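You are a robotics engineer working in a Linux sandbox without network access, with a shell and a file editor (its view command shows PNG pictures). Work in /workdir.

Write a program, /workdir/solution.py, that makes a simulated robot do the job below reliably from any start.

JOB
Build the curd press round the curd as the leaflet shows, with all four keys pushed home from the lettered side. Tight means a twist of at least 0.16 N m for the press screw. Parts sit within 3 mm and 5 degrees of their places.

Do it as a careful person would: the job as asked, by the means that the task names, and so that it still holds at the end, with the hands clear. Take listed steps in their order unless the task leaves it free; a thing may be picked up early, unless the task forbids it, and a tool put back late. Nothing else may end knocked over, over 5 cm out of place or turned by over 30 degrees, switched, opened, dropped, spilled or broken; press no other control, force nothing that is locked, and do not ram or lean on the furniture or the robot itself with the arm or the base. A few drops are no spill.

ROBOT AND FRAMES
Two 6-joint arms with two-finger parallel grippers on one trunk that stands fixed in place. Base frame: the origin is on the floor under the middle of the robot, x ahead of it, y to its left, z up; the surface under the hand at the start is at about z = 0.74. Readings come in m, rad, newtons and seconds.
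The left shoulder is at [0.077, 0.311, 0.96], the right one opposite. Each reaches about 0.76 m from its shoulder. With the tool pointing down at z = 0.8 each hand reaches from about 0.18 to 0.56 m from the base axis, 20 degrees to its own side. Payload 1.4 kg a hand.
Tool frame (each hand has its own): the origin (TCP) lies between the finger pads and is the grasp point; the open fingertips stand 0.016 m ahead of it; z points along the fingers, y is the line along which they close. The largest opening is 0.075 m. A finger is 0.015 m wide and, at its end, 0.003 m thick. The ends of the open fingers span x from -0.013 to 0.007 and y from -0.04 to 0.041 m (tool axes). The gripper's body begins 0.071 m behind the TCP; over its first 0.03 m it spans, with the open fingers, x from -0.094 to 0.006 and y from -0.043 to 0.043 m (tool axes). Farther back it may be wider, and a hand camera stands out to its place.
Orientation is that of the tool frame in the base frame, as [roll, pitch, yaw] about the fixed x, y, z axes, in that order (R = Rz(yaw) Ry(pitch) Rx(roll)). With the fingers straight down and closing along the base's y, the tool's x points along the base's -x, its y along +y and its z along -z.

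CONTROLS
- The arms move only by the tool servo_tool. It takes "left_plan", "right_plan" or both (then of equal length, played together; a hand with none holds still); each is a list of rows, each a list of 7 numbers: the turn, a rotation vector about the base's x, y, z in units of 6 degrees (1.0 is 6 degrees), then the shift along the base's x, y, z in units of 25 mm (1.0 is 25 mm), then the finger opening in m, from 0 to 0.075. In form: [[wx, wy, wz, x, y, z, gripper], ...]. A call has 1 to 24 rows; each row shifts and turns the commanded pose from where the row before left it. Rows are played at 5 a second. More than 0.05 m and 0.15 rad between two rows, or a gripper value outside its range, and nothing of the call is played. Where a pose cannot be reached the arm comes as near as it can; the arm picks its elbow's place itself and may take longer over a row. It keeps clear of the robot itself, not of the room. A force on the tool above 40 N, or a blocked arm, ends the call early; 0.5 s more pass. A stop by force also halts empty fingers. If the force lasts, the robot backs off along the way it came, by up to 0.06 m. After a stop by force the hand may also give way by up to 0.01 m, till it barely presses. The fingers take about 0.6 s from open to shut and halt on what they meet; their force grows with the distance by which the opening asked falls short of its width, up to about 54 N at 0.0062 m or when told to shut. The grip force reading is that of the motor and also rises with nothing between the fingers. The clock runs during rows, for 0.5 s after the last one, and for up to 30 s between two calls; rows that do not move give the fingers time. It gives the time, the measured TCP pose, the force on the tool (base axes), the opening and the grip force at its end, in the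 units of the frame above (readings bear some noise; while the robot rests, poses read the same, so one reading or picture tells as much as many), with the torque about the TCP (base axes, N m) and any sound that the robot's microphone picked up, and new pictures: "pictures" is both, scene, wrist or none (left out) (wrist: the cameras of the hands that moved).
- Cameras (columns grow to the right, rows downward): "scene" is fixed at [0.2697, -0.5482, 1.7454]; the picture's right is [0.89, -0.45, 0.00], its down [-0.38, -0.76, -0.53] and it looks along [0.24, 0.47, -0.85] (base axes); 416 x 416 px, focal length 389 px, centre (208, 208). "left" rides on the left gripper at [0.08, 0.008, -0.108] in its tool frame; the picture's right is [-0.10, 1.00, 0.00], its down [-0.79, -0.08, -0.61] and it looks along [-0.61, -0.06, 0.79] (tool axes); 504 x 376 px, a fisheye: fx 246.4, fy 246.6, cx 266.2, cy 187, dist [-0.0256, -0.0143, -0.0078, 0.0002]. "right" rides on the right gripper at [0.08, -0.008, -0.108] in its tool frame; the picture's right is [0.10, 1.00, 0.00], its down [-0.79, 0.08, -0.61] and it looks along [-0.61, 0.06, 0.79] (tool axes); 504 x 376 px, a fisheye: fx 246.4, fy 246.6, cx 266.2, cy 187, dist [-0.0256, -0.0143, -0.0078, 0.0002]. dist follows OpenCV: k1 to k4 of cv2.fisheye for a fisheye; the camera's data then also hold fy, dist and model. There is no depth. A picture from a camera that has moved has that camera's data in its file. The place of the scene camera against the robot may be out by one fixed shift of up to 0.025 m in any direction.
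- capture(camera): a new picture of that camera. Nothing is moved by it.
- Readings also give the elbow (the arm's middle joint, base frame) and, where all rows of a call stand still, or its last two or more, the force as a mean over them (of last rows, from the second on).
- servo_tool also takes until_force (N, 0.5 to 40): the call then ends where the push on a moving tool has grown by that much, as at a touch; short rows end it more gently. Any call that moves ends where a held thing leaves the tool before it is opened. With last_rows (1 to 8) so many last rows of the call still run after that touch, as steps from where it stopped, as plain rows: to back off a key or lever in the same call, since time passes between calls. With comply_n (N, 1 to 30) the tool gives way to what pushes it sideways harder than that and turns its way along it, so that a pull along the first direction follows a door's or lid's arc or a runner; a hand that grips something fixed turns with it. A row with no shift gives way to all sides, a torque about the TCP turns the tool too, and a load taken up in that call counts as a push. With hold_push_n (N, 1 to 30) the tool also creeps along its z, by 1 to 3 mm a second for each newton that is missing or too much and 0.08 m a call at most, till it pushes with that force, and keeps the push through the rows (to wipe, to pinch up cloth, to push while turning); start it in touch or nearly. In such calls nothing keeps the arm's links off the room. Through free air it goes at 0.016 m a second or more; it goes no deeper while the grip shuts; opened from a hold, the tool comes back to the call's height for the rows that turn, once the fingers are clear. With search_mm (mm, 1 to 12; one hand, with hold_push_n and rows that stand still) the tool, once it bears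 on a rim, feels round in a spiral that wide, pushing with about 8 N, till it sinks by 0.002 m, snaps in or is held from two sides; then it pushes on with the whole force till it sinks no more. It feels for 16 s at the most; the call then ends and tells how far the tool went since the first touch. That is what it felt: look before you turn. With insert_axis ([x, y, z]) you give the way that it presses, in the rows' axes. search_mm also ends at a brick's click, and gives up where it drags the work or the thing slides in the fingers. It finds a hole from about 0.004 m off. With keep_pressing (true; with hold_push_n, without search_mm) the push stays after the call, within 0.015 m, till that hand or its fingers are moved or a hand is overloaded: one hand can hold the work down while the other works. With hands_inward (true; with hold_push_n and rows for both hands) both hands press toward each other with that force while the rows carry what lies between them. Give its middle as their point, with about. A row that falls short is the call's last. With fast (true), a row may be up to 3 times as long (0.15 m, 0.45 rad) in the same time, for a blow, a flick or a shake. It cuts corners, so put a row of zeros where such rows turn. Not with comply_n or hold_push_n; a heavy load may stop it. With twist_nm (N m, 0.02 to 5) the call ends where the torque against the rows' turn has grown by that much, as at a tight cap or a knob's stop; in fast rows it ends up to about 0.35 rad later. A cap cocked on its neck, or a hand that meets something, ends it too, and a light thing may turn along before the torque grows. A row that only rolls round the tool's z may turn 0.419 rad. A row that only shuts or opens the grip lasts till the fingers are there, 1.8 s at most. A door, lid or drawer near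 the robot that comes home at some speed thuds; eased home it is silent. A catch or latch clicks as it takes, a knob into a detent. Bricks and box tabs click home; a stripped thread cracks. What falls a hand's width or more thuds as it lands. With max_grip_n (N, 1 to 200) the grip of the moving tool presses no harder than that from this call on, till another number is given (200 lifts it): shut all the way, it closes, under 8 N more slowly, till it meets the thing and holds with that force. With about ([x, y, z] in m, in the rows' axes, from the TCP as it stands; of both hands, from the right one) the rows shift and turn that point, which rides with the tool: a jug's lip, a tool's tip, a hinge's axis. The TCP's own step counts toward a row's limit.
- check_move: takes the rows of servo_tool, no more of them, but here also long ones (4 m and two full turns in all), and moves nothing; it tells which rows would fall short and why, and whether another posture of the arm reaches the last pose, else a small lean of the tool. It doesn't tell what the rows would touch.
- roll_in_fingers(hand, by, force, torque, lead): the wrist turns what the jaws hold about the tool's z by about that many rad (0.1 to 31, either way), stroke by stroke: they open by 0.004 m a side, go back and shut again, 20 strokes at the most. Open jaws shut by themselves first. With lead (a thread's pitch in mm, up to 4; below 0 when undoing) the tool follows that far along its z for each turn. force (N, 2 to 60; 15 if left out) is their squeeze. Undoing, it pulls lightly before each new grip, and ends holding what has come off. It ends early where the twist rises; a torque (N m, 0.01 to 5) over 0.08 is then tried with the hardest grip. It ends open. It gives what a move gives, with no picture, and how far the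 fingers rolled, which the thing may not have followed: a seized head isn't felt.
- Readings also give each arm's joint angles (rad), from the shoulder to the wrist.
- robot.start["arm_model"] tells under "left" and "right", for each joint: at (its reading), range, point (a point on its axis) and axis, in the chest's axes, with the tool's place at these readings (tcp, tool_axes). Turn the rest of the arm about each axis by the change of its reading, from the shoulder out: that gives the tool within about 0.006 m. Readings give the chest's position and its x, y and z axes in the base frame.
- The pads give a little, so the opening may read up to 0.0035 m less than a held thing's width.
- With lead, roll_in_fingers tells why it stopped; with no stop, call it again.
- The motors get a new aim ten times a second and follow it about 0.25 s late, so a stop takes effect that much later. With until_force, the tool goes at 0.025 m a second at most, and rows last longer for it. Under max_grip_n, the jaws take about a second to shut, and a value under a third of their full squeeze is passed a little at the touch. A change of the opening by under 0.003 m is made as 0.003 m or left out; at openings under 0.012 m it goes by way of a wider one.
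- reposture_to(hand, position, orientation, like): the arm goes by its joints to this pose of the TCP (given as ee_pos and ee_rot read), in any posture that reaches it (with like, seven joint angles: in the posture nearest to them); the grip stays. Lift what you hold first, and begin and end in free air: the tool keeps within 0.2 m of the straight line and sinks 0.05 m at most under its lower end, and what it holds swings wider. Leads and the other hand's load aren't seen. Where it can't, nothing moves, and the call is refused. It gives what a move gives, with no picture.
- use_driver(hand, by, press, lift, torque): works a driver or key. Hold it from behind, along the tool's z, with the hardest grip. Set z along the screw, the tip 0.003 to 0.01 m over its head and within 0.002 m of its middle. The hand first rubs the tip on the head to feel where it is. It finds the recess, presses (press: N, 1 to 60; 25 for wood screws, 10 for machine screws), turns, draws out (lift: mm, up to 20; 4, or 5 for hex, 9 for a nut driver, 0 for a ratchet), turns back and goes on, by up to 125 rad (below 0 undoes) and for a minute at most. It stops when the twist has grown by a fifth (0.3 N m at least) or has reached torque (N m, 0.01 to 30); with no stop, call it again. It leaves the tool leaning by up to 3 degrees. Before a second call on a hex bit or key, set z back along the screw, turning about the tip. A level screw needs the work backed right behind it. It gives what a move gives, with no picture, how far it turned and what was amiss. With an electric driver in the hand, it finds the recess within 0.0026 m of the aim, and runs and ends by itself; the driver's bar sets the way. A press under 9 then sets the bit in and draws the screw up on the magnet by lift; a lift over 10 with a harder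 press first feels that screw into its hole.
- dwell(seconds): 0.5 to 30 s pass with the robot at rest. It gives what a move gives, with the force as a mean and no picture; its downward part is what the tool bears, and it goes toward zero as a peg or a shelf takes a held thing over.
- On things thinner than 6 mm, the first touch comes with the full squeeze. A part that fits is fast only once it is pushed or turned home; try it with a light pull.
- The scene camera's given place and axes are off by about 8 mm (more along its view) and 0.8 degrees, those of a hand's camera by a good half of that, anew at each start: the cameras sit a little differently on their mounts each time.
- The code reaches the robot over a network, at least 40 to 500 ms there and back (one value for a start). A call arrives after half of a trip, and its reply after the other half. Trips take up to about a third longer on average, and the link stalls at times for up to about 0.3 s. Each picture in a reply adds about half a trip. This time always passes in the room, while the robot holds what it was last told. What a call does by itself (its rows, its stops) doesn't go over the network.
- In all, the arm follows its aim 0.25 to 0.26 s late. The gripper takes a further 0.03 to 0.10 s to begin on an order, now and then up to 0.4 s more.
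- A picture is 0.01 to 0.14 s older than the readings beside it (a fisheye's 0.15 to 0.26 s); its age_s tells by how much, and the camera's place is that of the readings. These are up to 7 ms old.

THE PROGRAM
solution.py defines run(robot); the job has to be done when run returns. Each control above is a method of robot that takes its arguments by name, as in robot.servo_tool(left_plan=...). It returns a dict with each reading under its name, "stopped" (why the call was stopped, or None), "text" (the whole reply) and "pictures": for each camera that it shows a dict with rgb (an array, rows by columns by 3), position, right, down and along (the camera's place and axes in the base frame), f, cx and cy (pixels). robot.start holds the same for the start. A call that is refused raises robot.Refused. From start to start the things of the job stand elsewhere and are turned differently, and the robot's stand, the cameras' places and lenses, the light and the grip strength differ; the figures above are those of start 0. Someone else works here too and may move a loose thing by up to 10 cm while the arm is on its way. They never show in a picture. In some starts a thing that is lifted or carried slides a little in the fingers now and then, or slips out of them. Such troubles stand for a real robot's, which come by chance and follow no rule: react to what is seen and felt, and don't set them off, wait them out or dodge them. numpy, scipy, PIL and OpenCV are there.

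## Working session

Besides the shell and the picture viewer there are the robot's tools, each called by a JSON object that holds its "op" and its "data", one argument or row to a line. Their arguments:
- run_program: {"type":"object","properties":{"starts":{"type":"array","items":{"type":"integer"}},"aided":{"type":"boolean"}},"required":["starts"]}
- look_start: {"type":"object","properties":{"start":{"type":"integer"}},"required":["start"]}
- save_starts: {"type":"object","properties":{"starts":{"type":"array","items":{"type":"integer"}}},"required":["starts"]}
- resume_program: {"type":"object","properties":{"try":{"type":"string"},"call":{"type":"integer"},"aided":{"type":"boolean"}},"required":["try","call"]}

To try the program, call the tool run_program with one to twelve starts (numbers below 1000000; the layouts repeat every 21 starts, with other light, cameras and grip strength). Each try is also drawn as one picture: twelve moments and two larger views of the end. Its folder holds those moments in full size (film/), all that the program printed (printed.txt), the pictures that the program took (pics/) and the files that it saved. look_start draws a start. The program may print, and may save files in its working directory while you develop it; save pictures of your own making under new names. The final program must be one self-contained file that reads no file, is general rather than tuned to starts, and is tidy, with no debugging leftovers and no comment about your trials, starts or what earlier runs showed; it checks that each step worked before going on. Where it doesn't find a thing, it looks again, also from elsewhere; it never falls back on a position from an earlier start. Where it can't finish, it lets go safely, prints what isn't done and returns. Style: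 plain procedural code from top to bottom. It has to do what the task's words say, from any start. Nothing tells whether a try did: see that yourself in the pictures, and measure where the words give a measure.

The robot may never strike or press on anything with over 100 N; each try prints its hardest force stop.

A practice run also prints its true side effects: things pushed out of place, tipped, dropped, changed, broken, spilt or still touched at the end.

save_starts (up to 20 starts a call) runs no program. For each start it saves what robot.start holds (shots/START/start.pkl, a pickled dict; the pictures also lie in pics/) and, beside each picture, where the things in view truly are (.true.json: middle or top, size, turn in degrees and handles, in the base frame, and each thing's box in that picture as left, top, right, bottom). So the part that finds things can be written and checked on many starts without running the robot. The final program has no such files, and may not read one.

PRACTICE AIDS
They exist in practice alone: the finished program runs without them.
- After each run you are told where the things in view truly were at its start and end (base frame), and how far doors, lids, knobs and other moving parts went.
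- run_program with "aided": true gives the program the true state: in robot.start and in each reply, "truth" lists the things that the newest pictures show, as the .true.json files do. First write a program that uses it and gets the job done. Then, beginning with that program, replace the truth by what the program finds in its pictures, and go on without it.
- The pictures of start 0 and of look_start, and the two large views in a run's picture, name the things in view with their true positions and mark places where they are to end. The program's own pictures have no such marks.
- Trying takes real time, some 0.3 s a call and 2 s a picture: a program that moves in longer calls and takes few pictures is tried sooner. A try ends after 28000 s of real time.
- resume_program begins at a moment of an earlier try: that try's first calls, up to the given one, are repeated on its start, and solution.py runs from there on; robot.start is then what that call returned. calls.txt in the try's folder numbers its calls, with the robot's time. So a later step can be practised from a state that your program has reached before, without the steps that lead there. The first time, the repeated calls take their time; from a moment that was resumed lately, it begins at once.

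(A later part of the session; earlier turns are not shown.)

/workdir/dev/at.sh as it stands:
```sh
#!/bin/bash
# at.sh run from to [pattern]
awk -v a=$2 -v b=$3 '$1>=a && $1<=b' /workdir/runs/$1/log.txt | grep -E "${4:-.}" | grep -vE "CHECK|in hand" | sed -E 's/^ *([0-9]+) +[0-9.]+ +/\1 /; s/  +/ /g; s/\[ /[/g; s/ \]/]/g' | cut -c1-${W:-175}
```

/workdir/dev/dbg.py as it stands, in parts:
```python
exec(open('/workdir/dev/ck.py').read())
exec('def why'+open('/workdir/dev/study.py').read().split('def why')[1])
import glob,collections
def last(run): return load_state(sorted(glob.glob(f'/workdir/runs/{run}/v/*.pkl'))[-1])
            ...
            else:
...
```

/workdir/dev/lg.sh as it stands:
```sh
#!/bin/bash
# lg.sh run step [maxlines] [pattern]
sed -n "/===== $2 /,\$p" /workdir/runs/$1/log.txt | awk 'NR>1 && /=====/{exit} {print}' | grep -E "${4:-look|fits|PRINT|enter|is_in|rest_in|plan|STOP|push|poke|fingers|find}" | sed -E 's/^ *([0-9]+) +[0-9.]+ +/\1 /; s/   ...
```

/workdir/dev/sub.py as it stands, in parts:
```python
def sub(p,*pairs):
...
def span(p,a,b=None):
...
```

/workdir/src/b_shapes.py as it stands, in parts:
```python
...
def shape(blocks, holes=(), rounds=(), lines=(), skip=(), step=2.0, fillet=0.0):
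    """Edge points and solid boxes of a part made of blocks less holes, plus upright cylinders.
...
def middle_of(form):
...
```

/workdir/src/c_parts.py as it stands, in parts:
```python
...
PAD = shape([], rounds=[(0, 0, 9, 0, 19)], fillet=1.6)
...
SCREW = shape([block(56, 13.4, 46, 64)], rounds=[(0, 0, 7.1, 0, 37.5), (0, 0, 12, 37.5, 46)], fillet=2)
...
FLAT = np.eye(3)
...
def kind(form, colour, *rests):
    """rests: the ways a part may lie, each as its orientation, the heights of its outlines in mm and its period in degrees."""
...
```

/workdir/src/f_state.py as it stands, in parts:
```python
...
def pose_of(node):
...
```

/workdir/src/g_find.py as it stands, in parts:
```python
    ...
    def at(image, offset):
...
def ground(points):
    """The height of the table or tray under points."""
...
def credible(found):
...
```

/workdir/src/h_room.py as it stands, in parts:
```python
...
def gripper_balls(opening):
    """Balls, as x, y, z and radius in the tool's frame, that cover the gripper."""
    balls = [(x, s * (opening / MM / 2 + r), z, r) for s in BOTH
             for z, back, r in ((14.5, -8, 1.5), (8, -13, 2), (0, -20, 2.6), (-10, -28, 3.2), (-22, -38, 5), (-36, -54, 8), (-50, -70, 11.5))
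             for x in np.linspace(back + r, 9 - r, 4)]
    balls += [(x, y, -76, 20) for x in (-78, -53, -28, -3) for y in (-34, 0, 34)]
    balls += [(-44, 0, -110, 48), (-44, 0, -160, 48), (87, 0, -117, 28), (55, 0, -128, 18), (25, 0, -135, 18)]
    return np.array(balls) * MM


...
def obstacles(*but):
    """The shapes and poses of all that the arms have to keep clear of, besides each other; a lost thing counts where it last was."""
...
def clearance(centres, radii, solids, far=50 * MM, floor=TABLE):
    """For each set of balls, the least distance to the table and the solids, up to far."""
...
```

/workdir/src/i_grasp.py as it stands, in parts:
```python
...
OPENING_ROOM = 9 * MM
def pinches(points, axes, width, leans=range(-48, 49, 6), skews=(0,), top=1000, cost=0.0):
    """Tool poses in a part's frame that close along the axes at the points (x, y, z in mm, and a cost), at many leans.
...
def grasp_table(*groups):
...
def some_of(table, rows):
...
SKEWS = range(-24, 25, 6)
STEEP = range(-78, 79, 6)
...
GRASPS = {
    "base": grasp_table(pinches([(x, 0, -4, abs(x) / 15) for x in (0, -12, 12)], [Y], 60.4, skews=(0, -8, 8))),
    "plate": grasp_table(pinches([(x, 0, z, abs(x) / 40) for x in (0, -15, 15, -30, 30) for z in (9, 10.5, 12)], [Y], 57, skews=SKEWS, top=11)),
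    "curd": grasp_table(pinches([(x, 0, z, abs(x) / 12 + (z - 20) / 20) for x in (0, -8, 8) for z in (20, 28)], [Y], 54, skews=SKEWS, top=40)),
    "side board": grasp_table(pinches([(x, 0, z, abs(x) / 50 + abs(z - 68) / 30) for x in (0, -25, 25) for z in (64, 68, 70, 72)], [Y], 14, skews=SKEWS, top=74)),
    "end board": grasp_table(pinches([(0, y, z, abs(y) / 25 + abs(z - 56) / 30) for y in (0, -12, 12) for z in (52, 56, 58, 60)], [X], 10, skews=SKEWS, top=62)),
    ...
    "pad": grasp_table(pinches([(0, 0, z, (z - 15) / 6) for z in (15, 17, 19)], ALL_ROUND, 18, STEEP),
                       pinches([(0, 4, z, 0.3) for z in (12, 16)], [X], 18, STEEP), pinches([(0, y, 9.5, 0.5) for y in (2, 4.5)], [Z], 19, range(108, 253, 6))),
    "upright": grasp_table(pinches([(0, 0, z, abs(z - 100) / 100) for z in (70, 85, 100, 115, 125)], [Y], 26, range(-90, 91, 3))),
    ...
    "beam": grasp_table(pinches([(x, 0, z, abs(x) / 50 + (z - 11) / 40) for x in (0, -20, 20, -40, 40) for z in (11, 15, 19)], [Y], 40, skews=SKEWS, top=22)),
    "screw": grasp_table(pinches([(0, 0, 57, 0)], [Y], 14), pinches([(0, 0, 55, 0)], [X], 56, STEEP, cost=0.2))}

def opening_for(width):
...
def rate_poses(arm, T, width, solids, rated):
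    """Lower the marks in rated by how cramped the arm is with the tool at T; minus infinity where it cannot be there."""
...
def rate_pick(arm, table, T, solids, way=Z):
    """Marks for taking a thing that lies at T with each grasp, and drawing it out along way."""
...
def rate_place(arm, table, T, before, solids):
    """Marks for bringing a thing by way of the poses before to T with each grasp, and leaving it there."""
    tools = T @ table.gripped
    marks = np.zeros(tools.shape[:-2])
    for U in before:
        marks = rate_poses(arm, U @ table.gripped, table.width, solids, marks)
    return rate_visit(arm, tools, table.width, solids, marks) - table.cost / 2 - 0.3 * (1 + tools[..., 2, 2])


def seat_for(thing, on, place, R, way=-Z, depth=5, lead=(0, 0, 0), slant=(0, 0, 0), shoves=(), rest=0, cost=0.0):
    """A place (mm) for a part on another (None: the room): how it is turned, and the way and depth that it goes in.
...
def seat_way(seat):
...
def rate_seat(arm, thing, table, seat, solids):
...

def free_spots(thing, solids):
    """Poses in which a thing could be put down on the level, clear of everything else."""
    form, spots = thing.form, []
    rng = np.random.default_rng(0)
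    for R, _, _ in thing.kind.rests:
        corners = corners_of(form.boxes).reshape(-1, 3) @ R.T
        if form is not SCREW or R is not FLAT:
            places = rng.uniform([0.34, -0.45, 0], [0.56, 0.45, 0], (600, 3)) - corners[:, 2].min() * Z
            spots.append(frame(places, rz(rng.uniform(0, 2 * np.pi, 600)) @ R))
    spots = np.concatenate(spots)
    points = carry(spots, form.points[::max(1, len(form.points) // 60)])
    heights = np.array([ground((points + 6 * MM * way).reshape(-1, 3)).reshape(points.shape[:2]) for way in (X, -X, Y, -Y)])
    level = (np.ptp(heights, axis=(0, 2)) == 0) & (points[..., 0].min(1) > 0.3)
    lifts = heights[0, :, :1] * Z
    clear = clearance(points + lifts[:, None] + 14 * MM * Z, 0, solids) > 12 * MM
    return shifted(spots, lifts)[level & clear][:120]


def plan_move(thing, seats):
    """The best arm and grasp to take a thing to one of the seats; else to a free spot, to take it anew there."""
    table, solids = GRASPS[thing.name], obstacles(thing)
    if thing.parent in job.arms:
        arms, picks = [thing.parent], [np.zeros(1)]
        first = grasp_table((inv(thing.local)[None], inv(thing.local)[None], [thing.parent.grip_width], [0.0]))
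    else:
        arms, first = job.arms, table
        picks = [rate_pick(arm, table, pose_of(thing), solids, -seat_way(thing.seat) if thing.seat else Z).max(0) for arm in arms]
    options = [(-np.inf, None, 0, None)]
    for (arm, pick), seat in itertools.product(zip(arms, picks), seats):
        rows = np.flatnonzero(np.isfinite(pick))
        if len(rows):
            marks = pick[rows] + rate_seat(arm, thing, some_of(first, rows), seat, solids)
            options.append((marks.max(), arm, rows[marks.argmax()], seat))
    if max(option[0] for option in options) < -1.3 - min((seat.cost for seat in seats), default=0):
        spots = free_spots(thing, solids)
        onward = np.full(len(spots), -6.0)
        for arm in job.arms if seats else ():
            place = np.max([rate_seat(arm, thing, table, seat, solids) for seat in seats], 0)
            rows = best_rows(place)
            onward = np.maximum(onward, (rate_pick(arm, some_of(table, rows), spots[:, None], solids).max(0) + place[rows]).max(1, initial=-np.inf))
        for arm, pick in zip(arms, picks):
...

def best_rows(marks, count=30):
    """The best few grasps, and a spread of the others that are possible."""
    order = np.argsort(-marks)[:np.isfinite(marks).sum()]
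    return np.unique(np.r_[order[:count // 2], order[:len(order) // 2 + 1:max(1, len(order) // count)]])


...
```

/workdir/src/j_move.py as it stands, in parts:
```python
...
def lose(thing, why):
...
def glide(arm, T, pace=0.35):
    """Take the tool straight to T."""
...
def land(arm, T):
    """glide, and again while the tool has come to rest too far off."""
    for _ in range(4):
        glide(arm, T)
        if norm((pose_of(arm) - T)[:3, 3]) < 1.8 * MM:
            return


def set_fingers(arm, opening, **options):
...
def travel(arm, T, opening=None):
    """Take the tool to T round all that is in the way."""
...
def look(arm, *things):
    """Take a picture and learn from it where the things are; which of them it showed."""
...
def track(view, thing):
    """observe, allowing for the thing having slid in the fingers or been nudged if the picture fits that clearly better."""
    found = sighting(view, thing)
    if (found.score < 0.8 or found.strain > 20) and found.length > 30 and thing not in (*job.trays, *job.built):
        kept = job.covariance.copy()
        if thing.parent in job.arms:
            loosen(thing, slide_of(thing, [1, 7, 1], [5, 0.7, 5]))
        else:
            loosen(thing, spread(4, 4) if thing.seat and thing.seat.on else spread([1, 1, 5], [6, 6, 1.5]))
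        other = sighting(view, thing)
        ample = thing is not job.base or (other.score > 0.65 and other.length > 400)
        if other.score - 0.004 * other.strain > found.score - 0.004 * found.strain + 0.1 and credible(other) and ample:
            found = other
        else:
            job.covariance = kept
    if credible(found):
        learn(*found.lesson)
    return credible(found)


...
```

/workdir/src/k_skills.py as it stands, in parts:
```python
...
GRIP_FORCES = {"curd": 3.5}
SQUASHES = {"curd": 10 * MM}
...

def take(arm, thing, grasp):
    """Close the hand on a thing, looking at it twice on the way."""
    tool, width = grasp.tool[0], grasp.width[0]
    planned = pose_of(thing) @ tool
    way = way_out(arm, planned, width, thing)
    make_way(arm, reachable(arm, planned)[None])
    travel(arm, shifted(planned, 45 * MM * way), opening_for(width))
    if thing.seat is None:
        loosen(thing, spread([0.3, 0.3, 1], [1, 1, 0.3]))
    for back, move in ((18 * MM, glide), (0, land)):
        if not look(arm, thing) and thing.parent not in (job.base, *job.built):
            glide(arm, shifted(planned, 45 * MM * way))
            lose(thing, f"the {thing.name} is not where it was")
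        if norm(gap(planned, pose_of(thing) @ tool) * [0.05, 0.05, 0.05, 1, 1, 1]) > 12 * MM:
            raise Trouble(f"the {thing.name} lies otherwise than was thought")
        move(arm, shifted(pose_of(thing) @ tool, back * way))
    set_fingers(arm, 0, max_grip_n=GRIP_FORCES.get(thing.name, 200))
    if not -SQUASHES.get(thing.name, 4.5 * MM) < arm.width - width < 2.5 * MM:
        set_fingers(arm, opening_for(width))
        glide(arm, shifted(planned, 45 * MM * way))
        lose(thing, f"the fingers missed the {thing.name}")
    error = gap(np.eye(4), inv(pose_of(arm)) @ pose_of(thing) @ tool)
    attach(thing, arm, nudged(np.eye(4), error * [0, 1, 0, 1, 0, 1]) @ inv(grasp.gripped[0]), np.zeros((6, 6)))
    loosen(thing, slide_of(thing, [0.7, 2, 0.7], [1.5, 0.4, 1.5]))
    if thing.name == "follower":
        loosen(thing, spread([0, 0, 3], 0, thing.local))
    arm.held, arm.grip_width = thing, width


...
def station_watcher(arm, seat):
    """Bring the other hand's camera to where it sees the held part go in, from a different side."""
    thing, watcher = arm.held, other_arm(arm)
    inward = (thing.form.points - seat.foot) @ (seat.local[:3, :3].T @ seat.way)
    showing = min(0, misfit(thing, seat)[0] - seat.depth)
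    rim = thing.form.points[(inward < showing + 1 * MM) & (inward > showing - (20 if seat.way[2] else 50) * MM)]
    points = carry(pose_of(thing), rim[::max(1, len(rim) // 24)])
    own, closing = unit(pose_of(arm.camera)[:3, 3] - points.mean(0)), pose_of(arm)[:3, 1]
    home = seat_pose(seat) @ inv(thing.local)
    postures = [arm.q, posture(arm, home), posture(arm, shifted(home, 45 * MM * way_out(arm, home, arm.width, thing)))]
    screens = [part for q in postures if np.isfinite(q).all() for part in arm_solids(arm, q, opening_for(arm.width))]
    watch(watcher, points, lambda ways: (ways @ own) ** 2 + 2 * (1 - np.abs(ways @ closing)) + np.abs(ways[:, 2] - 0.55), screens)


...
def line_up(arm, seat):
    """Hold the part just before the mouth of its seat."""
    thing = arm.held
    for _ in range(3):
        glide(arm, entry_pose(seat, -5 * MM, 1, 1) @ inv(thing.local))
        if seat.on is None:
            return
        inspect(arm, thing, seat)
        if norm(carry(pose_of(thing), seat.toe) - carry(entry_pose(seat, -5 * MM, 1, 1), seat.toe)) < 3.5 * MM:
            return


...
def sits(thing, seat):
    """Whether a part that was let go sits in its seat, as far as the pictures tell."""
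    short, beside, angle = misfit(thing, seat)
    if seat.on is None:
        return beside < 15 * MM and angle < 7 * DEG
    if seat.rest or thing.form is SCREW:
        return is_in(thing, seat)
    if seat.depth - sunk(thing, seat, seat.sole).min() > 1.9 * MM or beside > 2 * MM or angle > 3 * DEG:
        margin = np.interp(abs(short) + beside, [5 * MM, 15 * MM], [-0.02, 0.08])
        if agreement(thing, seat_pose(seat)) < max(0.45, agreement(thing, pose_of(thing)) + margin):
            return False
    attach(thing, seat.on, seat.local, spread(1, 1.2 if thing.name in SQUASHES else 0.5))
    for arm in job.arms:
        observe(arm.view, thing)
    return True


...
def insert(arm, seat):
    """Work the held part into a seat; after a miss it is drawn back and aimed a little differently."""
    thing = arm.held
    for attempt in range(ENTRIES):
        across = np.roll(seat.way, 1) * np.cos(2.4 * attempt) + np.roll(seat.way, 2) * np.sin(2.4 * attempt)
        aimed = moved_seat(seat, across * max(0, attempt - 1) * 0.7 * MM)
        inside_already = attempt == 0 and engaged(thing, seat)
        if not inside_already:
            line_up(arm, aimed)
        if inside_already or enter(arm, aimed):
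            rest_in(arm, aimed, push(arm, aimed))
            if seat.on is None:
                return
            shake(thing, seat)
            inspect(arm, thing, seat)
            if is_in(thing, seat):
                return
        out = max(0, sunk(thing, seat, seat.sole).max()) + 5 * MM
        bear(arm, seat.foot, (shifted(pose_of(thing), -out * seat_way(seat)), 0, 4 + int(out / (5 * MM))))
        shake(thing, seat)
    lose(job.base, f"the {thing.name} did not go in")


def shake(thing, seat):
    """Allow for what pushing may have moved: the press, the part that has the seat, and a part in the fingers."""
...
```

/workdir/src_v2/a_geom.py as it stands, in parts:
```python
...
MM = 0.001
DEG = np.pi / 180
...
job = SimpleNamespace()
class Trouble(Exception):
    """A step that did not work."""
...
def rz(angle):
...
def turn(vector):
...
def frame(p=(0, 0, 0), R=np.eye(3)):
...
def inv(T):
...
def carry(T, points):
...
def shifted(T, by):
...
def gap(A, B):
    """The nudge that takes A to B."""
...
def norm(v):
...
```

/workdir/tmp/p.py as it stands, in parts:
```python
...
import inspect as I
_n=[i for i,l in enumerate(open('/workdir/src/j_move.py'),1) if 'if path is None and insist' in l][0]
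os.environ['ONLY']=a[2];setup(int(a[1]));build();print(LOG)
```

View /workdir/tmp/a.png

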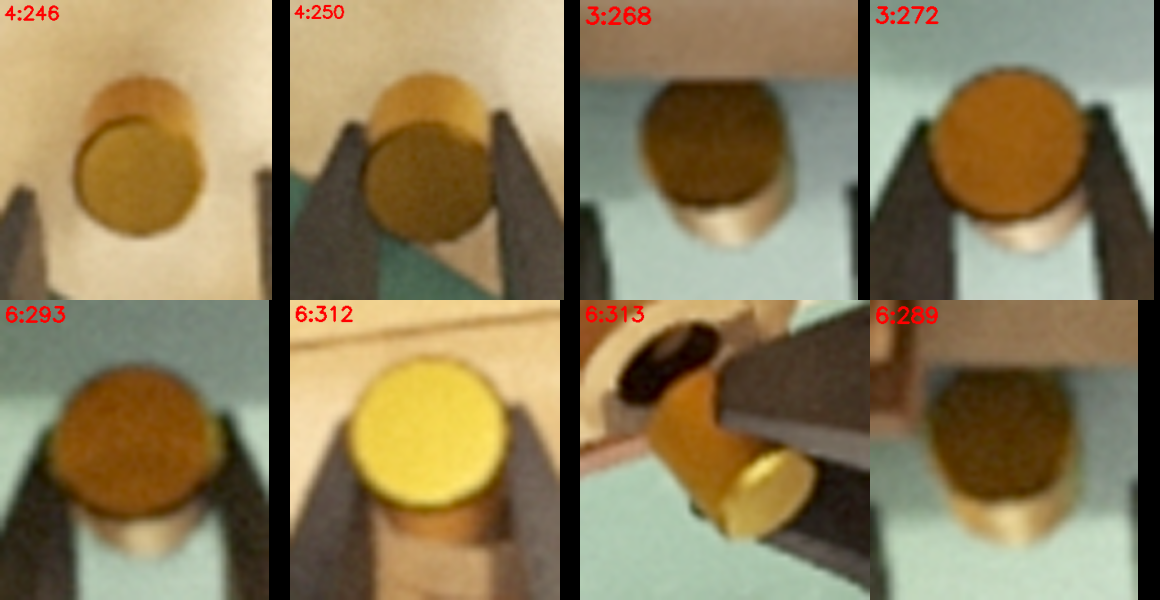

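```bash
cd /workdir && rm -rf src_v3 && cp -r src src_v3
cat > tmp/e.py <<'E'
exec(open('/workdir/dev/sub.py').read())
sub('src/h_room.py',("((14.5, -8, 1.5), (8, -13, 2)","((15.3, -8, 1.5), (8, -13, 2)"))
sub('src/i_grasp.py',
 ("for z in (9, 10.5, 12)], [Y], 57, skews=SKEWS, top=11))","for z in (12, 13)], [Y], 57, skews=SKEWS, top=12))"),
 ("""                       pinches([(0, 4, z, 0.3) for z in (12, 16)], [X], 18, STEEP),""","""                       pinches([(0, 4, z, 0.3) for z in (9.5, 13)], [X], 18, STEEP),"""),
 ("""pinches([(0, 0, 55, 0)], [X], 56, STEEP, cost=0.2))}""",
  """pinches([(0, 0, 55, 0)], [X], 56, STEEP, cost=0.2),
                         pinches([(0, y, 18, 1) for y in (-3, 3)], [X], 14.2, [*range(-126, -53, 9), *range(54, 127, 9)]))}"""),
 ("""    for U in before:
        marks = rate_poses(arm, U @ table.gripped, table.width, solids, marks)
""","""    for U in (*before, T):
        marks = rate_poses(arm, U @ table.gripped, table.width - OPENING_ROOM, solids, marks)
"""),
 (span('src/i_grasp.py','def free_spots','def best_rows'),'''def free_spots(thing, solids):
    """Poses in which a thing could be put down on the level, clear of everything else. The stubby pad may be let go aslant."""
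    form, rng, count = thing.form, np.random.default_rng(0), 3000
    rests = np.array([R for R, _, _ in thing.kind.rests if form is not SCREW or R is not FLAT])
    R = rz(rng.uniform(0, 2 * np.pi, count)) @ rests[rng.integers(len(rests), size=count)]
    R = turn(rng.uniform(-1, 1, (count, 3)) * 15 * DEG * (form is PAD)) @ R
    middles = rng.uniform([0.34, -0.48, 0], [0.58, 0.48, 0], (count, 3))
    middles[::3, :2] = carry(thing.origin, middle_of(form))[:2] + rng.normal(0, 30 * MM, (count // 3, 2))
    spots = frame(middles, R) @ frame(-middle_of(form))
    points = carry(spots, form.points[::max(1, len(form.points) // 60)])
    heights = np.array([ground((points + 6 * MM * way).reshape(-1, 3)).reshape(points.shape[:2]) for way in (X, -X, Y, -Y)])
    level = (np.ptp(heights, axis=(0, 2)) == 0) & (points[..., 0].min(1) > 0.29) & (np.abs(points[..., 1]).max(1) < 0.56)
    lifts = (heights[0, :, :1] - points[..., 2].min(1, keepdims=True)) * Z
    clear = clearance(points + lifts[:, None] + 14 * MM * Z, 0, solids) > 12 * MM
    return shifted(spots, lifts)[level & clear]


def rate_stopovers(thing, spots, seats, solids):
    """For each spot, the mark of the best way on from there to one of the seats."""
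    table, marks = GRASPS[thing.name], np.full(len(spots), -6.0)
    if thing.form is PAD:
        spots = np.array([frame(T[:3, 3]) if T[2, 2] > 0.7 else T for T in spots])
    for arm in job.arms if seats else ():
        place = np.max([rate_seat(arm, thing, table, seat, solids) for seat in seats], 0)
        rows = best_rows(place)
        marks = np.maximum(marks, (rate_pick(arm, some_of(table, rows), spots[:, None], solids).max(0) + place[rows]).max(1, initial=-np.inf))
    return marks


def plan_move(thing, seats):
    """The best arm and grasp to take a thing to one of the seats; else to a free spot, to take it anew there."""
    solids, options = obstacles(thing), [(-np.inf, None, 0, None)]
    if thing.parent in job.arms:
        arms, picks = [thing.parent], [np.zeros(1)]
        table = grasp_table((inv(thing.local)[None], inv(thing.local)[None], [thing.parent.grip_width], [0.0]))
        options.append((-20, thing.parent, 0, seat_for(thing, None, thing.origin[:3, 3] / MM, thing.origin[:3, :3])))
    else:
        arms, table, thing.origin, thing.awkward = job.arms, GRASPS[thing.name], pose_of(thing), False
        picks = [rate_pick(arm, table, pose_of(thing), solids, -seat_way(thing.seat) if thing.seat else Z).max(0) for arm in arms]
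    for (arm, pick), seat in itertools.product(zip(arms, picks), [] if thing.awkward else seats):
        rows = np.flatnonzero(np.isfinite(pick))
        if len(rows):
            marks = pick[rows] + rate_seat(arm, thing, some_of(table, rows), seat, solids)
            options.append((marks.max(), arm, rows[marks.argmax()], seat))
    spots = None
    for batch, enough in enumerate((-1.3, -2.2, -3, -4)):
        if max(option[0] for option in options) > enough - min((seat.cost for seat in seats), default=0):
            break
        spots = free_spots(thing, solids) if spots is None else spots
        some = spots[120 * batch:120 * batch + 120]
        onward = rate_stopovers(thing, some, seats, solids) if len(some) else some
        for arm, pick in zip(arms, picks):
            rows = best_rows(pick)
            if len(rows) and len(some):
                marks = rate_place(arm, some_of(table, rows), some[:, None], [shifted(some[:, None], 20 * MM * Z)], solids).max(0)
                marks += pick[rows] + onward[:, None] - 0.5
                k, i = np.unravel_index(marks.argmax(), marks.shape)
                options.append((marks[k, i], arm, rows[i], seat_for(thing, None, some[k, :3, 3] / MM, some[k, :3, :3])))
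    mark, arm, row, seat = max(options, key=lambda option: option[0])
    if arm is None:
        lose(thing, f"no hand can take the {thing.name} to its place")
    return SimpleNamespace(mark=mark, arm=arm, grasp=some_of(table, [row]), seat=seat)


'''))
sub('src/j_move.py',
 ('''    """glide, and again while the tool has come to rest too far off."""
    for _ in range(4):
        glide(arm, T)
        if norm((pose_of(arm) - T)[:3, 3]) < 1.8 * MM:
            return
''','''    """glide, and again while the tool has come to rest too far off; how far off it is in the end."""
    for _ in range(4):
        glide(arm, T)
        miss = norm((pose_of(arm) - T)[:3, 3])
        if miss < 1.8 * MM:
            break
    return miss
'''),
 ("""        if other.score - 0.004 * other.strain > found.score - 0.004 * found.strain + 0.1 and credible(other) and ample:""",
  """        margin = 0.25 if thing.parent in job.trays else 0.1
        if other.score - 0.004 * other.strain > found.score - 0.004 * found.strain + margin and credible(other) and ample:"""))
sub('src/k_skills.py',
 (span('src/k_skills.py','    for back, move in ((18','    error = gap('),'''    for back in (18 * MM, 0):
        if not look(arm, thing) and thing.parent not in (job.base, *job.built):
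            withdraw(arm, thing, start, f"the {thing.name} is not where it was")
        if norm(gap(planned, pose_of(thing) @ tool) * [0.05, 0.05, 0.05, 1, 1, 1]) > 12 * MM:
            raise Trouble(f"the {thing.name} lies otherwise than was thought")
        if back:
            glide(arm, shifted(pose_of(thing) @ tool, back * way))
    if land(arm, pose_of(thing) @ tool) > 4 * MM:
        withdraw(arm, thing, start, f"the fingers do not get round the {thing.name}")
    set_fingers(arm, 0, max_grip_n=GRIP_FORCES.get(thing.name, 200))
    if not -SQUASHES.get(thing.name, 4.5 * MM) < arm.width - width < 2.5 * MM:
        set_fingers(arm, opening_for(width))
        withdraw(arm, thing, start, f"the fingers missed the {thing.name}")
'''),
 ("""    travel(arm, shifted(planned, 45 * MM * way), opening_for(width))
""","""    start = shifted(planned, 45 * MM * way)
    travel(arm, start, opening_for(width))
"""),
 ('''def take(arm, thing, grasp):''','''def withdraw(arm, thing, T, why):
    """Give up taking a thing, and go back to T; the thing has to be searched for."""
    thing.lost = True
    glide(arm, T)
    raise Trouble(why)


def take(arm, thing, grasp):'''),
 ("""    rim = thing.form.points[(inward < showing + 1 * MM) & (inward > showing - (20 if seat.way[2] else 50) * MM)]
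""","""    showing = max(showing, inward.min() + 10 * MM)
    rim = thing.form.points[(inward < showing + 5 * MM) & (inward > showing - (20 if seat.way[2] else 50) * MM)]
"""),
 ("""            if seat.on is None:
                return
            shake(thing, seat)""","""            if seat.on is None or thing.name in SQUASHES:
                return
            shake(thing, seat)"""),
 ("""    lose(job.base, f"the {thing.name} did not go in")""","""    thing.awkward = True
    lose(job.base, f"the {thing.name} did not go in")"""),
 ("""        return beside < 15 * MM and angle < 7 * DEG""","""        return thing is not job.base or (beside < 15 * MM and angle < 7 * DEG)"""))
E
python3 tmp/e.py; grep -n "Mean of empty" -B3 runs/017_start5/log.txt | head; dev/lg.sh 017_start5 3 30 "move|plan|look" | head -12; for s in 2 3 4 5 6 7 8 9; do dev/lg.sh 017_start5 $s 400 "CHECKPOINT put|move" | grep -A3 "CHECKPOINT put" | head -4 | cut -c1-30 | tr '\n' ';'; echo; done
```

```text
57 plan curd left -0.01 direct pt [0. 0. 20.] lean 12 skew 0 seat [421. -25. 793.]
58 move l at [389. 350. 824.] len 367 err [2.8 2.7 0.2] w 63.3
59 look l curd 0.82/269/1 d0.8,0.6 T d[-1. -3. 0.] tilt 0 yaw -93.0
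60 move l at [386. 342. 799.] len 27 err [-0.4 0. 1.7] w 63.3
61 look l curd 0.72/282/3 d0.8,0.3 T d[-1. -3. -0.] tilt 0 yaw -93.0
62 move l at [386. 336. 781.] len 20 err [-0.9 -1.9 0.9] w 63.3
63 move l at [386. 336. 780.] len 2 err [-0.8 -2.2 -0.3] w 63.3
64 move l at [384. 337. 779.] len 2 err [-2. -0.8 -0.5] w 63.3
65 move l at [387. 339. 779.] len 2 err [0.4 1.1 -1.3] w 63.3
66 fingers l 0.0 -> 48.1 F 6.8 moved [-0.3 -0.1 0.3]
67 move l at [387. 339. 804.] len 25 err [0.9 -0.6 -0.1] w 47.4
67 plan curd left -0.01 direct pt [0.98 0. 19.04] lean 13 skew 0 seat [421. -25. 793.]
39 CHECKPOINT put;40 move r at [295. -450. 1005.;41 move l at [416. -26. 827.] ;42 move r at [463. -155. 812.];
67 CHECKPOINT put;68 move r at [289. -449. 1002.;69 move l at [419. -24. 844.] ;70 move r at [382. -206. 841.];
91 CHECKPOINT put;92 move l at [410. -57. 890.] ;93 move r at [421. -193. 815.];96 move l at [409. -57. 876.] ;
120 CHECKPOINT put;121 move l at [427. 10. 887.] ;122 move r at [465. -162. 871.;125 move l at [427. 10. 878.] ;
147 CHECKPOINT put;148 move l at [461. -30. 934.];149 move r at [355. -104. 868.;152 move l at [463. -31. 922.];
198 CHECKPOINT put;199 move r at [291. -450. 1002;200 move l at [383. -7. 933.] ;201 move r at [283. -110. 868.;
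230 CHECKPOINT put;231 move l at [419. -24. 897.];232 move r at [365. -145. 869.;235 move l at [419. -25. 888.];
255 CHECKPOINT put;256 move r at [291. -450. 1001;257 move l at [416. -24. 907.];258 move r at [530. -124. 1013;
```

```bash
cd /workdir && P="look|fits|PRINT|is_in|plan|fingers|rest_in"; for x in "5 166 173" "7 221 228" "11 221 228" "3 79 85" "7 107 113"; do set -- $x; echo "-- $1"; W=150 dev/at.sh 017_start$1 $2 $3 "$P" | sed 's/base [^|]*| //' ; done; dev/at.sh 017_start4 392 411 "$P|push" | sed 's/base [^|]*| //'
```

```text
-- 5
167 rest_in 2 foot [1.1 0.8 0.6] rot [-0.1 -0.1 -0.4] F [0. -0. -1.]
168 look l end bo 0.58/54/2 d4.5,3.4 T [50.9 -0.8 32.5] est [50.8 1.8 27.5] tilt 1 yaw -91.0
169 look r end bo! 0.91/24/0 d0.0,0.0 T [50.9 -0.8 32.5] est [50.8 1.9 27.5] tilt 1 yaw -91.0
169 is_in True foot [0.9 3.7 -3.5] rot [3.4 -0.3 -0.7]
170 fingers l 19.0 -> 19.2 F 0.0 moved [0.2 -0.1 1.]
172 look l end bo 0.78/137/1 d1.1,0.9 T [50.9 -0.8 31.5] est [49.8 1.9 27.1] tilt 0 yaw -91.0
173 look r end bo 0.88/65/9 d0.5,2.5 T [50.9 -0.8 31.5] est [49.8 1.8 27.6] tilt 0 yaw -91.0
173 fits False foot [0.2 2.4 -3.4] rot [1.1 -0.8 -1.] [0.63 0.72] -> foot [0.2 2.4 -3.4] rot [1.1 -0.8 -1.]
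173 PRINT Trying again: the end board has not stayed in its place
173 plan end board right -1.07 direct pt [0. 0. 60.] lean 7 skew 0 seat [469. -38. 785.]
-- 7
222 rest_in 2 foot [-1. 3.1 11.7] rot [-0.3 0.4 -0.1] F [0. 0. -1.]
223 look l side b! 0.22/582/6 d0.0,0.0 | side b! 0.18/314/2 d0.0,0.0 | end bo 0.67/116/7 d4.8,4.1 T [49.4 3.9 42.7] est [49
224 look r side b! 0.19/339/4 d0.0,0.0 | side b! 0.22/162/7 d0.0,0.0 | end bo 0.74/38/2 d1.3,0.4 T [49.4 3.9 42.7] est [50.
224 is_in True foot [0.2 1.8 8.8] rot [-4.3 -0.2 -0.3]
225 fingers l 19.0 -> 19.1 F 0.2 moved [0.8 -0.5 1.3]
227 look l side b! 0.27/465/12 d0.0,0.0 | side b! 0.58/347/137 d0.0,0.0 | end bo 0.72/217/1 d1.1,0.6 T [49.4 3.9 42.7] est 
228 look r side b! 0.24/335/51 d0.0,0.0 | side b! 0.45/230/27 d0.0,0.0 | end bo 0.71/88/1 d1.1,0.5 T [49.4 3.9 42.7] est [5
228 fits False foot [0.4 2.2 10.8] rot [-3.4 -0.3 -0.6] [0.63 0.67] -> foot [0.4 2.2 10.8] rot [-3.4 -0.3 -0.6]
228 PRINT Trying again: the end board has not stayed in its place
228 plan end board left -0.27 direct pt [0. 0. 60.] lean 21 skew 0 seat [471. -13. 785.]
-- 11
222 rest_in 2 foot [-0.6 -0.3 0.9] rot [0.2 0. -0.] F [-0. 0. -1.]
223 look l end bo 0.82/65/1 d0.2,0.4 T [-51.2 1.5 31.5] est [-50.8 -0.1 31.2] tilt 0 yaw -90.0
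224 look r end bo! 0.51/23/8 d0.0,0.0 T [-51.2 1.5 31.5] est [-50.8 -0.1 31.2] tilt 0 yaw -90.0
224 is_in True foot [-0.9 0.3 0.2] rot [0.7 0.1 -0.3]
225 fingers l 19.0 -> 19.0 F 0.1 moved [-0.1 -0. -0.1]
227 look l end bo 0.73/165/2 d1.0,1.5 T [-51.2 1.5 31.5] est [-49.9 0.3 31.2] tilt 0 yaw -90.0
228 look r end bo 0.76/57/7 d5.3,1.9 T [-51.2 1.5 31.5] est [-51. 0.1 25.9] tilt 0 yaw -90.0
228 fits False foot [-2.4 0.3 -5.] rot [0.4 2.7 0.5] [0.65 0.7] -> foot [-2.4 0.3 -5.] rot [0.4 2.7 0.5]
228 PRINT Trying again: the end board has not stayed in its place
228 plan end board left -1.6 direct pt [0. 0. 60.] lean 3 skew 0 seat [373. 6. 785.]
-- 3
79 rest_in 2 foot [0.6 1.9 -0.1] rot [0.2 -0.2 0.1] F [0. 0. -2.6]
80 look l base 0.86/1056/1 d0.7,0.1 T [-0.6 1.9 28.5] est [0.2 2.1 27.4] tilt 1 yaw 0.0
81 look r base 0.80/1206/0 d0.1,0.0 T [-0.6 1.9 28.5] est [0.2 2.1 27.4] tilt 1 yaw 0.0
81 is_in True foot [0.2 2.1 -0.6] rot [0.2 -0.1 0.1]
82 fingers l 63.0 -> 63.5 F 0.1 moved [0. -0.1 -0.1]
84 look l plate! 0.42/90/1 d0.0,0.0 | curd 0.85/286/2 d1.6,1.2 T [-0.6 1.9 28.5] est [-1.3 2.1 27.3] tilt 0 yaw 0.0
85 look r plate! 0.40/157/0 d0.0,0.0 | curd 0.66/203/3 d1.0,2.1 T [-0.6 1.9 28.5] est [-1.8 2.4 28.2] tilt 0 yaw 0.0
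85 fits False foot [-1.7 1.8 0.2] rot [-1.6 -0.2 -1.2] [0.74 0.8] -> foot [-1.7 1.8 0.2] rot [-1.6 -0.2 -1.2]
85 PRINT Trying again: the curd has not stayed in its place
85 plan curd left -0.0 direct pt [0. 0. 20.] lean 6 skew 0 seat [421. -0. 793.]
-- 7
107 rest_in 2 foot [-0.6 -1.8 1.5] rot [-0.1 -0.3 -0.] F [0. 0. -2.6]
108 look l plate! 0.35/114/3 d0.0,0.0 T [-2.7 -1.9 28.5] est [-0.5 -1.6 29.6] tilt 0 yaw 0.0
109 look r base 0.81/1182/0 d0.1,0.0 T [-2.7 -1.9 28.5] est [-0.5 -1.6 29.6] tilt 0 yaw 0.0
109 is_in True foot [-0.4 -1.6 1.6] rot [-0.2 -0.4 -0.]
110 fingers l 63.0 -> 63.0 F 0.1 moved [1.5 -0.8 1.5]
112 look l curd 0.82/278/3 d1.8,0.6 T [-2.7 -1.9 28.5] est [-1.8 -1.7 28.5] tilt 0 yaw 0.0
113 look r curd 0.71/203/2 d0.4,0.5 T [-2.7 -1.8 28.5] est [-2. -1.6 28.8] tilt 0 yaw 0.0
113 fits False foot [-2. -1.7 0.8] rot [-0.3 -0.1 -0.3] [0.7 0.78] -> foot [-2. -1.7 0.8] rot [-0.3 -0.1 -0.3]
113 PRINT Trying again: the curd has not stayed in its place
113 plan curd left -0.0 direct pt [0. 0. 20.] lean 6 skew 0 seat [423. -0. 793.]
392 rest_in 2 foot [0.5 -0.4 0.1] rot [-0.1 0. 0.1] F [0. 0. -0.1]
393 look r long k 0.79/162/0 d0.5,0.5 T [-98.6 -76.2 -17.9] est [-98.9 -74.7 -19.3] tilt 89 yaw 1.0
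394 look l long k 0.81/33/2 d0.9,0.5 T [-98.4 -76.5 -17.9] est [-99.1 -75.5 -19.1] tilt 89 yaw 1.0
394 is_in True foot [0.8 -1.5 -1.4] rot [-1.1 0. 0.1]
395 fingers r 25.0 -> 25.0 F 0.1 moved [-0. 0.6 -0.1]
397 look r long k 0.86/226/1 d1.1,0.7 T [-98.4 -76.5 -18.9] est [-99.2 -76.5 -19.5] tilt 91 yaw 1.0
398 look l long k 0.81/87/2 d1.0,0.7 T [-98.4 -76.5 -18.9] est [-99.3 -75.8 -20.] tilt 91 yaw 1.0
398 is_in True foot [0.4 -1.8 -1.2] rot [0.1 -0.2 0.3]
398 fits True foot [0.4 -1.8 -1.2] rot [0.1 -0.2 0.3] [] -> foot [0.4 -1.8 -1.2] rot [0.1 -0.2 0.3]
400 look r long k 0.81/307/5 d0.8,1.6 T [-98.3 -76.6 -18.9] est [-99.2 -75.6 -19.1] tilt 91 yaw 1.0
401 look l long k 0.76/89/0 d0.1,0.2 T [-98.3 -76.6 -18.9] est [-99.3 -75.7 -19.1] tilt 91 yaw 1.0
402 push 1 foot [0.5 -47.7 0.2] rot [0.1 0.2 -0.1] F [0. 0. 0.]
403 push 1 foot [-0.5 -36.4 0.8] rot [-0. 0.2 -0.] F [0. 0. 0.]
404 push 1 foot [-0.3 -25.1 -0.7] rot [0.1 0.3 -0.] F [0. 0. 0.]
405 push 1 foot [-1.1 -13.7 -0.4] rot [-0. 0.2 -0.] F [0. 0. 0.]
406 push 1 foot [0.5 -2.4 0.3] rot [0.2 0.1 -0.] F [0. 0. 0.]
407 push 1 foot [0.3 -0.9 0.6] rot [0.2 0.1 -0.] F [0. 0. 0.]
410 look r long k 0.71/135/3 d2.3,8.2 T [-98.8 -33.1 -18.8] est [-98.7 -31.1 -18.] tilt 90 yaw 0.0
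411 look l long k! 0.00/0/1 d0.0,0.0 T [-98.8 -33.1 -18.8] est [-98.7 -31.2 -18.] tilt 90 yaw 0.0
411 is_in False foot [0.8 0.6 5.1] rot [4.6 -6.9 0.2]
411 fits False foot [0.8 0.6 5.1] rot [4.6 -6.9 0.2] [] -> foot [0.8 0.6 5.1] rot [4.6 -6.9 0.2]
411 PRINT Trying again: the long key has not gone home
```

```bash
cd /workdir && W=165 dev/at.sh 017_start7 196 250 "look|fits|PRINT|is_in|plan|enter|push" | sed 's/base [^|]*| //' | head -48; G=.7 S=1 python3 dev/show.py 017_start7 2 250,100,800,520 208 209 223 224
```

```text
196 look r side b 0.86/455/1 d0.8,0.4 T [-0.2 38.3 25.5] est [0.3 38.1 25.2] tilt 0 yaw 180.0
196 fits True foot [0.3 1. 0.2] rot [0.4 0. 0.] [] -> foot [0.2 0.5 0.2] rot [0.1 0. 0.]
196 plan end board left -0.27 direct pt [0. 0. 60.] lean 18 skew 0 seat [471. -13. 785.]
198 look l end bo 0.76/223/0 d0.3,0.3 T d[0. 5. 1.] tilt 0 yaw -92.0
200 look l end bo 0.77/251/1 d0.5,0.2 T d[0. 5. 1.] tilt 0 yaw -92.0
205 look l end bo 0.77/157/4 d1.7,1.8 T d[2. 5. 3.] tilt 0 yaw -93.0
205 plan end board left -0.02 direct pt [0.34 -1.03 61.38] lean 18 skew 0 seat [471. -13. 785.]
208 look l end bo 0.54/151/12 d0.8,0.6 T [46.6 2.1 116.7] est [47.7 2.4 113.1] tilt 12 yaw -91.0
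209 look r end bo 0.71/260/7 d5.0,0.6 T [46.6 2.1 116.7] est [46.8 2.1 118.] tilt 12 yaw -91.0
211 look l end bo 0.53/152/4 d1.2,0.4 T [47.1 0.2 99.7] est [47.9 1.5 100.9] tilt 12 yaw -91.0
212 look r end bo 0.87/256/2 d0.5,0.2 T [47.1 0.2 99.7] est [47.8 1.4 100.4] tilt 12 yaw -91.0
213 enter 1 foot [2.2 -2.3 62.9] rot [-4.7 -10.2 0.] toe [2.5 -2.4 59.2] F [0. 0. 0.]
214 enter 2 foot [0.6 -3. 60.7] rot [-5. -10.3 -0.] toe [0.9 -3.2 56.8] F [-1.4 0. -1.]
215 enter 2 foot [-0.7 7.3 49.1] rot [-3.4 0.5 0.4] toe [-0.9 7.2 47.1] F [-0. 0.9 -1.]
216 enter 2 foot [-1.1 5.2 33.9] rot [1.5 0.6 0.3] F [0. -0. -1.5]
217 push 1 foot [-1.4 2.5 24.3] rot [0.7 0.2 0.] F [0. 0. 0.]
218 push 1 foot [-1.5 3. 15.9] rot [0.8 0. 0.1] F [0. 0. 0.]
219 push 1 foot [-0.7 2.2 15.8] rot [0.5 -0.1 0.2] F [0. 0. 0.]
220 push 7 foot [-0.8 2.7 13.8] rot [-0.4 0.1 -0.1] F [0. -0. -1.5]
221 push 7 foot [0.1 2.6 13.5] rot [-0.5 -0.4 -0.1] F [0. -0. -3.]
223 look l side b! 0.22/582/6 d0.0,0.0 | side b! 0.18/314/2 d0.0,0.0 | end bo 0.67/116/7 d4.8,4.1 T [49.4 3.9 42.7] est [49.6 4.3 38.6] ti
224 look r side b! 0.19/339/4 d0.0,0.0 | side b! 0.22/162/7 d0.0,0.0 | end bo 0.74/38/2 d1.3,0.4 T [49.4 3.9 42.7] est [50.1 4.1 39.7] til
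224 is_in True foot [0.2 1.8 8.8] rot [-4.3 -0.2 -0.3]
227 look l side b! 0.27/465/12 d0.0,0.0 | side b! 0.58/347/137 d0.0,0.0 | end bo 0.72/217/1 d1.1,0.6 T [49.4 3.9 42.7] est [50.1 4. 40.7] 
228 look r side b! 0.24/335/51 d0.0,0.0 | side b! 0.45/230/27 d0.0,0.0 | end bo 0.71/88/1 d1.1,0.5 T [49.4 3.9 42.7] est [50.2 4. 41.7] ti
228 fits False foot [0.4 2.2 10.8] rot [-3.4 -0.3 -0.6] [0.63 0.67] -> foot [0.4 2.2 10.8] rot [-3.4 -0.3 -0.6]
228 PRINT Trying again: the end board has not stayed in its place
228 plan end board left -0.27 direct pt [0. 0. 60.] lean 21 skew 0 seat [471. -13. 785.]
230 look l end bo 0.75/206/0 d0.2,0.0 T [49.4 3.9 42.7] est [50.2 4. 41.7] tilt 3 yaw -90.0
232 look l end bo 0.75/293/3 d1.0,0.3 T [49.4 3.9 42.7] est [50.1 4. 41.8] tilt 3 yaw -90.0
236 look l side b! 0.23/580/6 d0.0,0.0 | side b! 0.22/326/3 d0.0,0.0 | end bo 0.77/120/4 d2.2,1.3 T [49.4 3.9 42.7] est [49.7 4. 38.6] til
237 look r side b! 0.39/310/19 d0.0,0.0 | end bo 0.89/34/3 d1.9,0.2 T [49.4 3.9 42.7] est [49.6 4. 40.3] tilt 3 yaw -90.0
238 push 1 foot [0.2 0.3 0.] rot [-0.1 0. -0.2] F [0. 0. 0.]
240 look l end bo 0.78/59/0 d0.3,0.3 T [49.8 -1.2 32.7] est [49.6 0.2 29.5] tilt 1 yaw -89.0
241 look r end bo! 0.87/11/0 d0.0,0.0 T [48.8 -1.5 32.7] est [49.7 0.2 29.6] tilt 1 yaw -89.0
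241 is_in True foot [-0.5 0.2 -1.4] rot [0. 0.2 -0.3]
244 look l end bo 0.73/154/1 d0.6,0.8 T [49.5 -0.3 31.7] est [49.7 -0.1 29.1] tilt 0 yaw -90.0
245 look r end bo 0.81/41/1 d2.2,0.4 T [49.5 -0.3 31.7] est [49.7 -0. 31.2] tilt 0 yaw -90.0
245 fits True foot [-0.5 0.4 0.2] rot [0.9 0.2 -0.9] [] -> foot [-0. 0. -0.] rot [0.4 -0.1 -0.8]
245 plan end board left -0.42 direct pt [0. 0. 60.] lean 24 skew 0 seat [374. 12. 785.]
247 look l end bo 0.38/268/3 d7.7,1.4 T d[-0. 3. 1.] tilt 0 yaw -92.0
249 look l end bo 0.79/306/2 d0.7,0.2 T d[-0. 3. 1.] tilt 0 yaw -92.0
```

View /workdir/tmp/a.png

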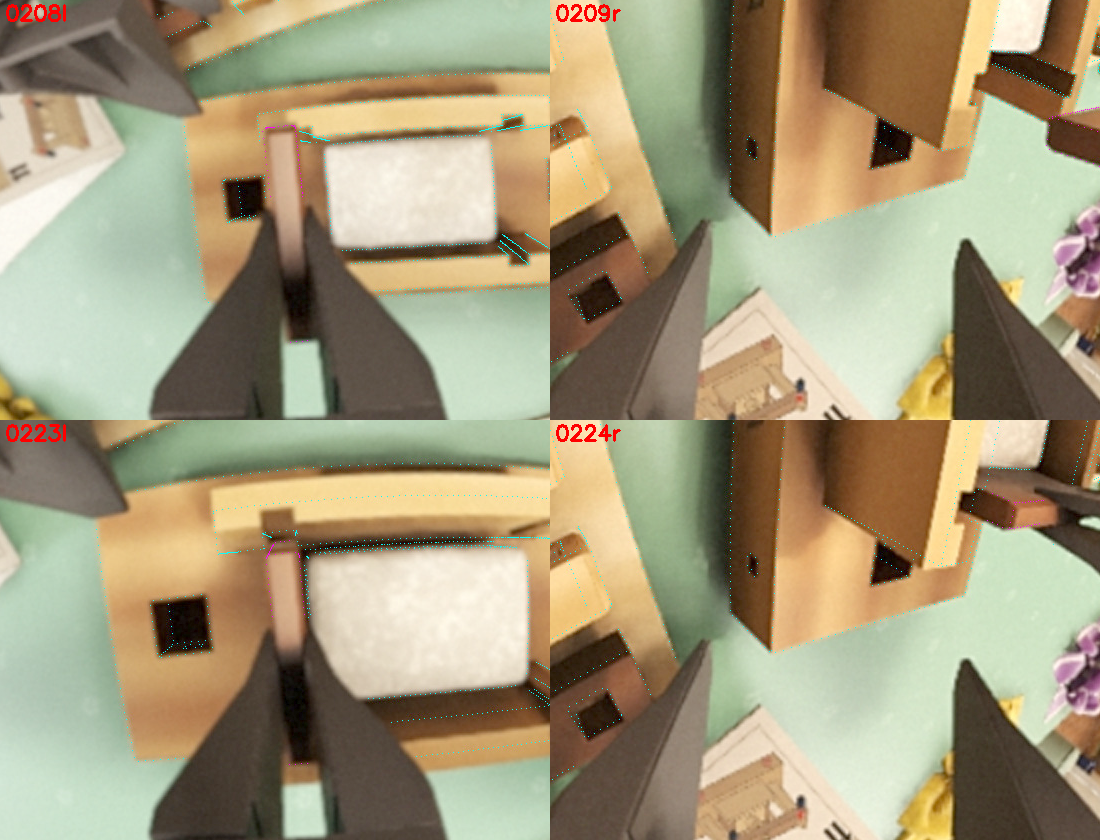

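```bash
cd /workdir && for s in 3 4 5 6 7 11; do for st in 6 7; do echo -n "$s/$st: "; dev/lg.sh 017_start$s $st 200 "enter|push" | sed -E 's/^[0-9]+ //; s/ F \[.*//; s/ rot \[[^]]*\]//; s/enter . //; s/push . /p/; s/foot (\[[^]]*\]) toe/t/; s/foot //' | head -7 | tr '\n' ' '; echo; done; done; for s in 3 4 5 6 7 11; do grep -c "side b!" runs/017_start$s/log.txt; done | tr '\n' ' '
```

```text
3/6: t [2.6 -2.9 60.7] t [0.9 -1.6 57.1] t [-1.4 6.8 47.9] [-2. 4.3 39.3] p[-1.3 -0.4 27.6] p[-1.1 -0.9 16.5] p[-0.9 -0.8 7.3] 
3/7: t [-1.8 -3.5 58.8] t [-0.3 -5.5 55.4] t [0. 5. 45.8] [0.1 3.3 36.] p[0.3 1.6 24.6] p[0.5 1.9 12.6] p[1. 1.1 1.] 
4/6: t [3.1 -2.8 61.5] t [0.2 -1.5 56.] t [-0.4 7.1 51.4] [-1.7 3.7 42.8] p[-1.2 -0.6 31.8] p[-0.9 -1. 22.3] p[-0.8 -1. 12.9] 
4/7: t [-2. -4.2 61.1] t [-0.6 -3.2 54.4] t [1.4 5.2 47.3] [0.7 2.5 38.5] p[0.8 -0.6 25.5] p[0.8 -0.5 12.5] p[0.9 -1.2 3.2] 
5/6: t [1.9 -2.2 56.9] t [2.7 -3. 56.5] t [1. 6.9 48.6] [-0.2 4.3 35.9] p[1.3 -1.3 30.1] p[0.8 -1.8 22.3] p[1.2 -2.1 20.5] 
5/7: t [-2.1 -3.5 57.5] t [-1.1 -3.3 54.6] t [1. 6.3 47.1] [-0.2 3.7 36.7] p[-0.2 -0.3 25.4] p[-0.5 -0.3 13.8] p[0.4 -0.1 3.7] 
6/6: t [2.1 -3.1 59.8] t [-0.9 -2.2 56.4] t [-1.9 8.5 46.6] t [4.5 -2.5 63.4] t [-1.6 -1.3 56.6] t [-2.3 6.8 48.6] [-2.5 4.3 37.3] 
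6/7: t [-1.9 -3.4 58.] t [0.9 -6.4 55.8] t [-1. 5.1 47.5] [-1.3 4. 38.1] p[-0.8 -0.1 23.8] p[-0.6 -0.2 13.2] p[-0.8 0.2 2.9] 
7/6: t [2.5 -2.4 59.2] t [0.9 -3.2 56.8] t [-0.9 7.2 47.1] [-1.1 5.2 33.9] p[-1.4 2.5 24.3] p[-1.5 3. 15.9] p[-0.7 2.2 15.8] 
7/7: t [-3.2 -4. 61.6] t [1.1 -4.7 60.1] t [-1.4 -4.1 62.4] t [0.4 -3. 57.5] t [1.7 5.2 51.9] [0.7 1.7 45.7] p[0.8 -0.6 35.2] 
11/6: t [3.3 -4. 62.2] t [-17.7 -4. 56.7] t [4.6 -2. 62.6] t [-17.9 -4.3 56.] t [4.4 -2.3 62.9] t [0. -1.3 58.1] t [-1. 6.8 51.8] 
11/7: t [-1.8 -2.9 59.6] t [-1.6 -2.7 54.9] t [0.4 5.5 47.9] [-0.2 3.1 37.9] p[-0.1 0. 25.4] p[-0.2 -0.5 13.7] p[-0.5 -0.8 1.5] 
0 2 0 0 6 0 
```

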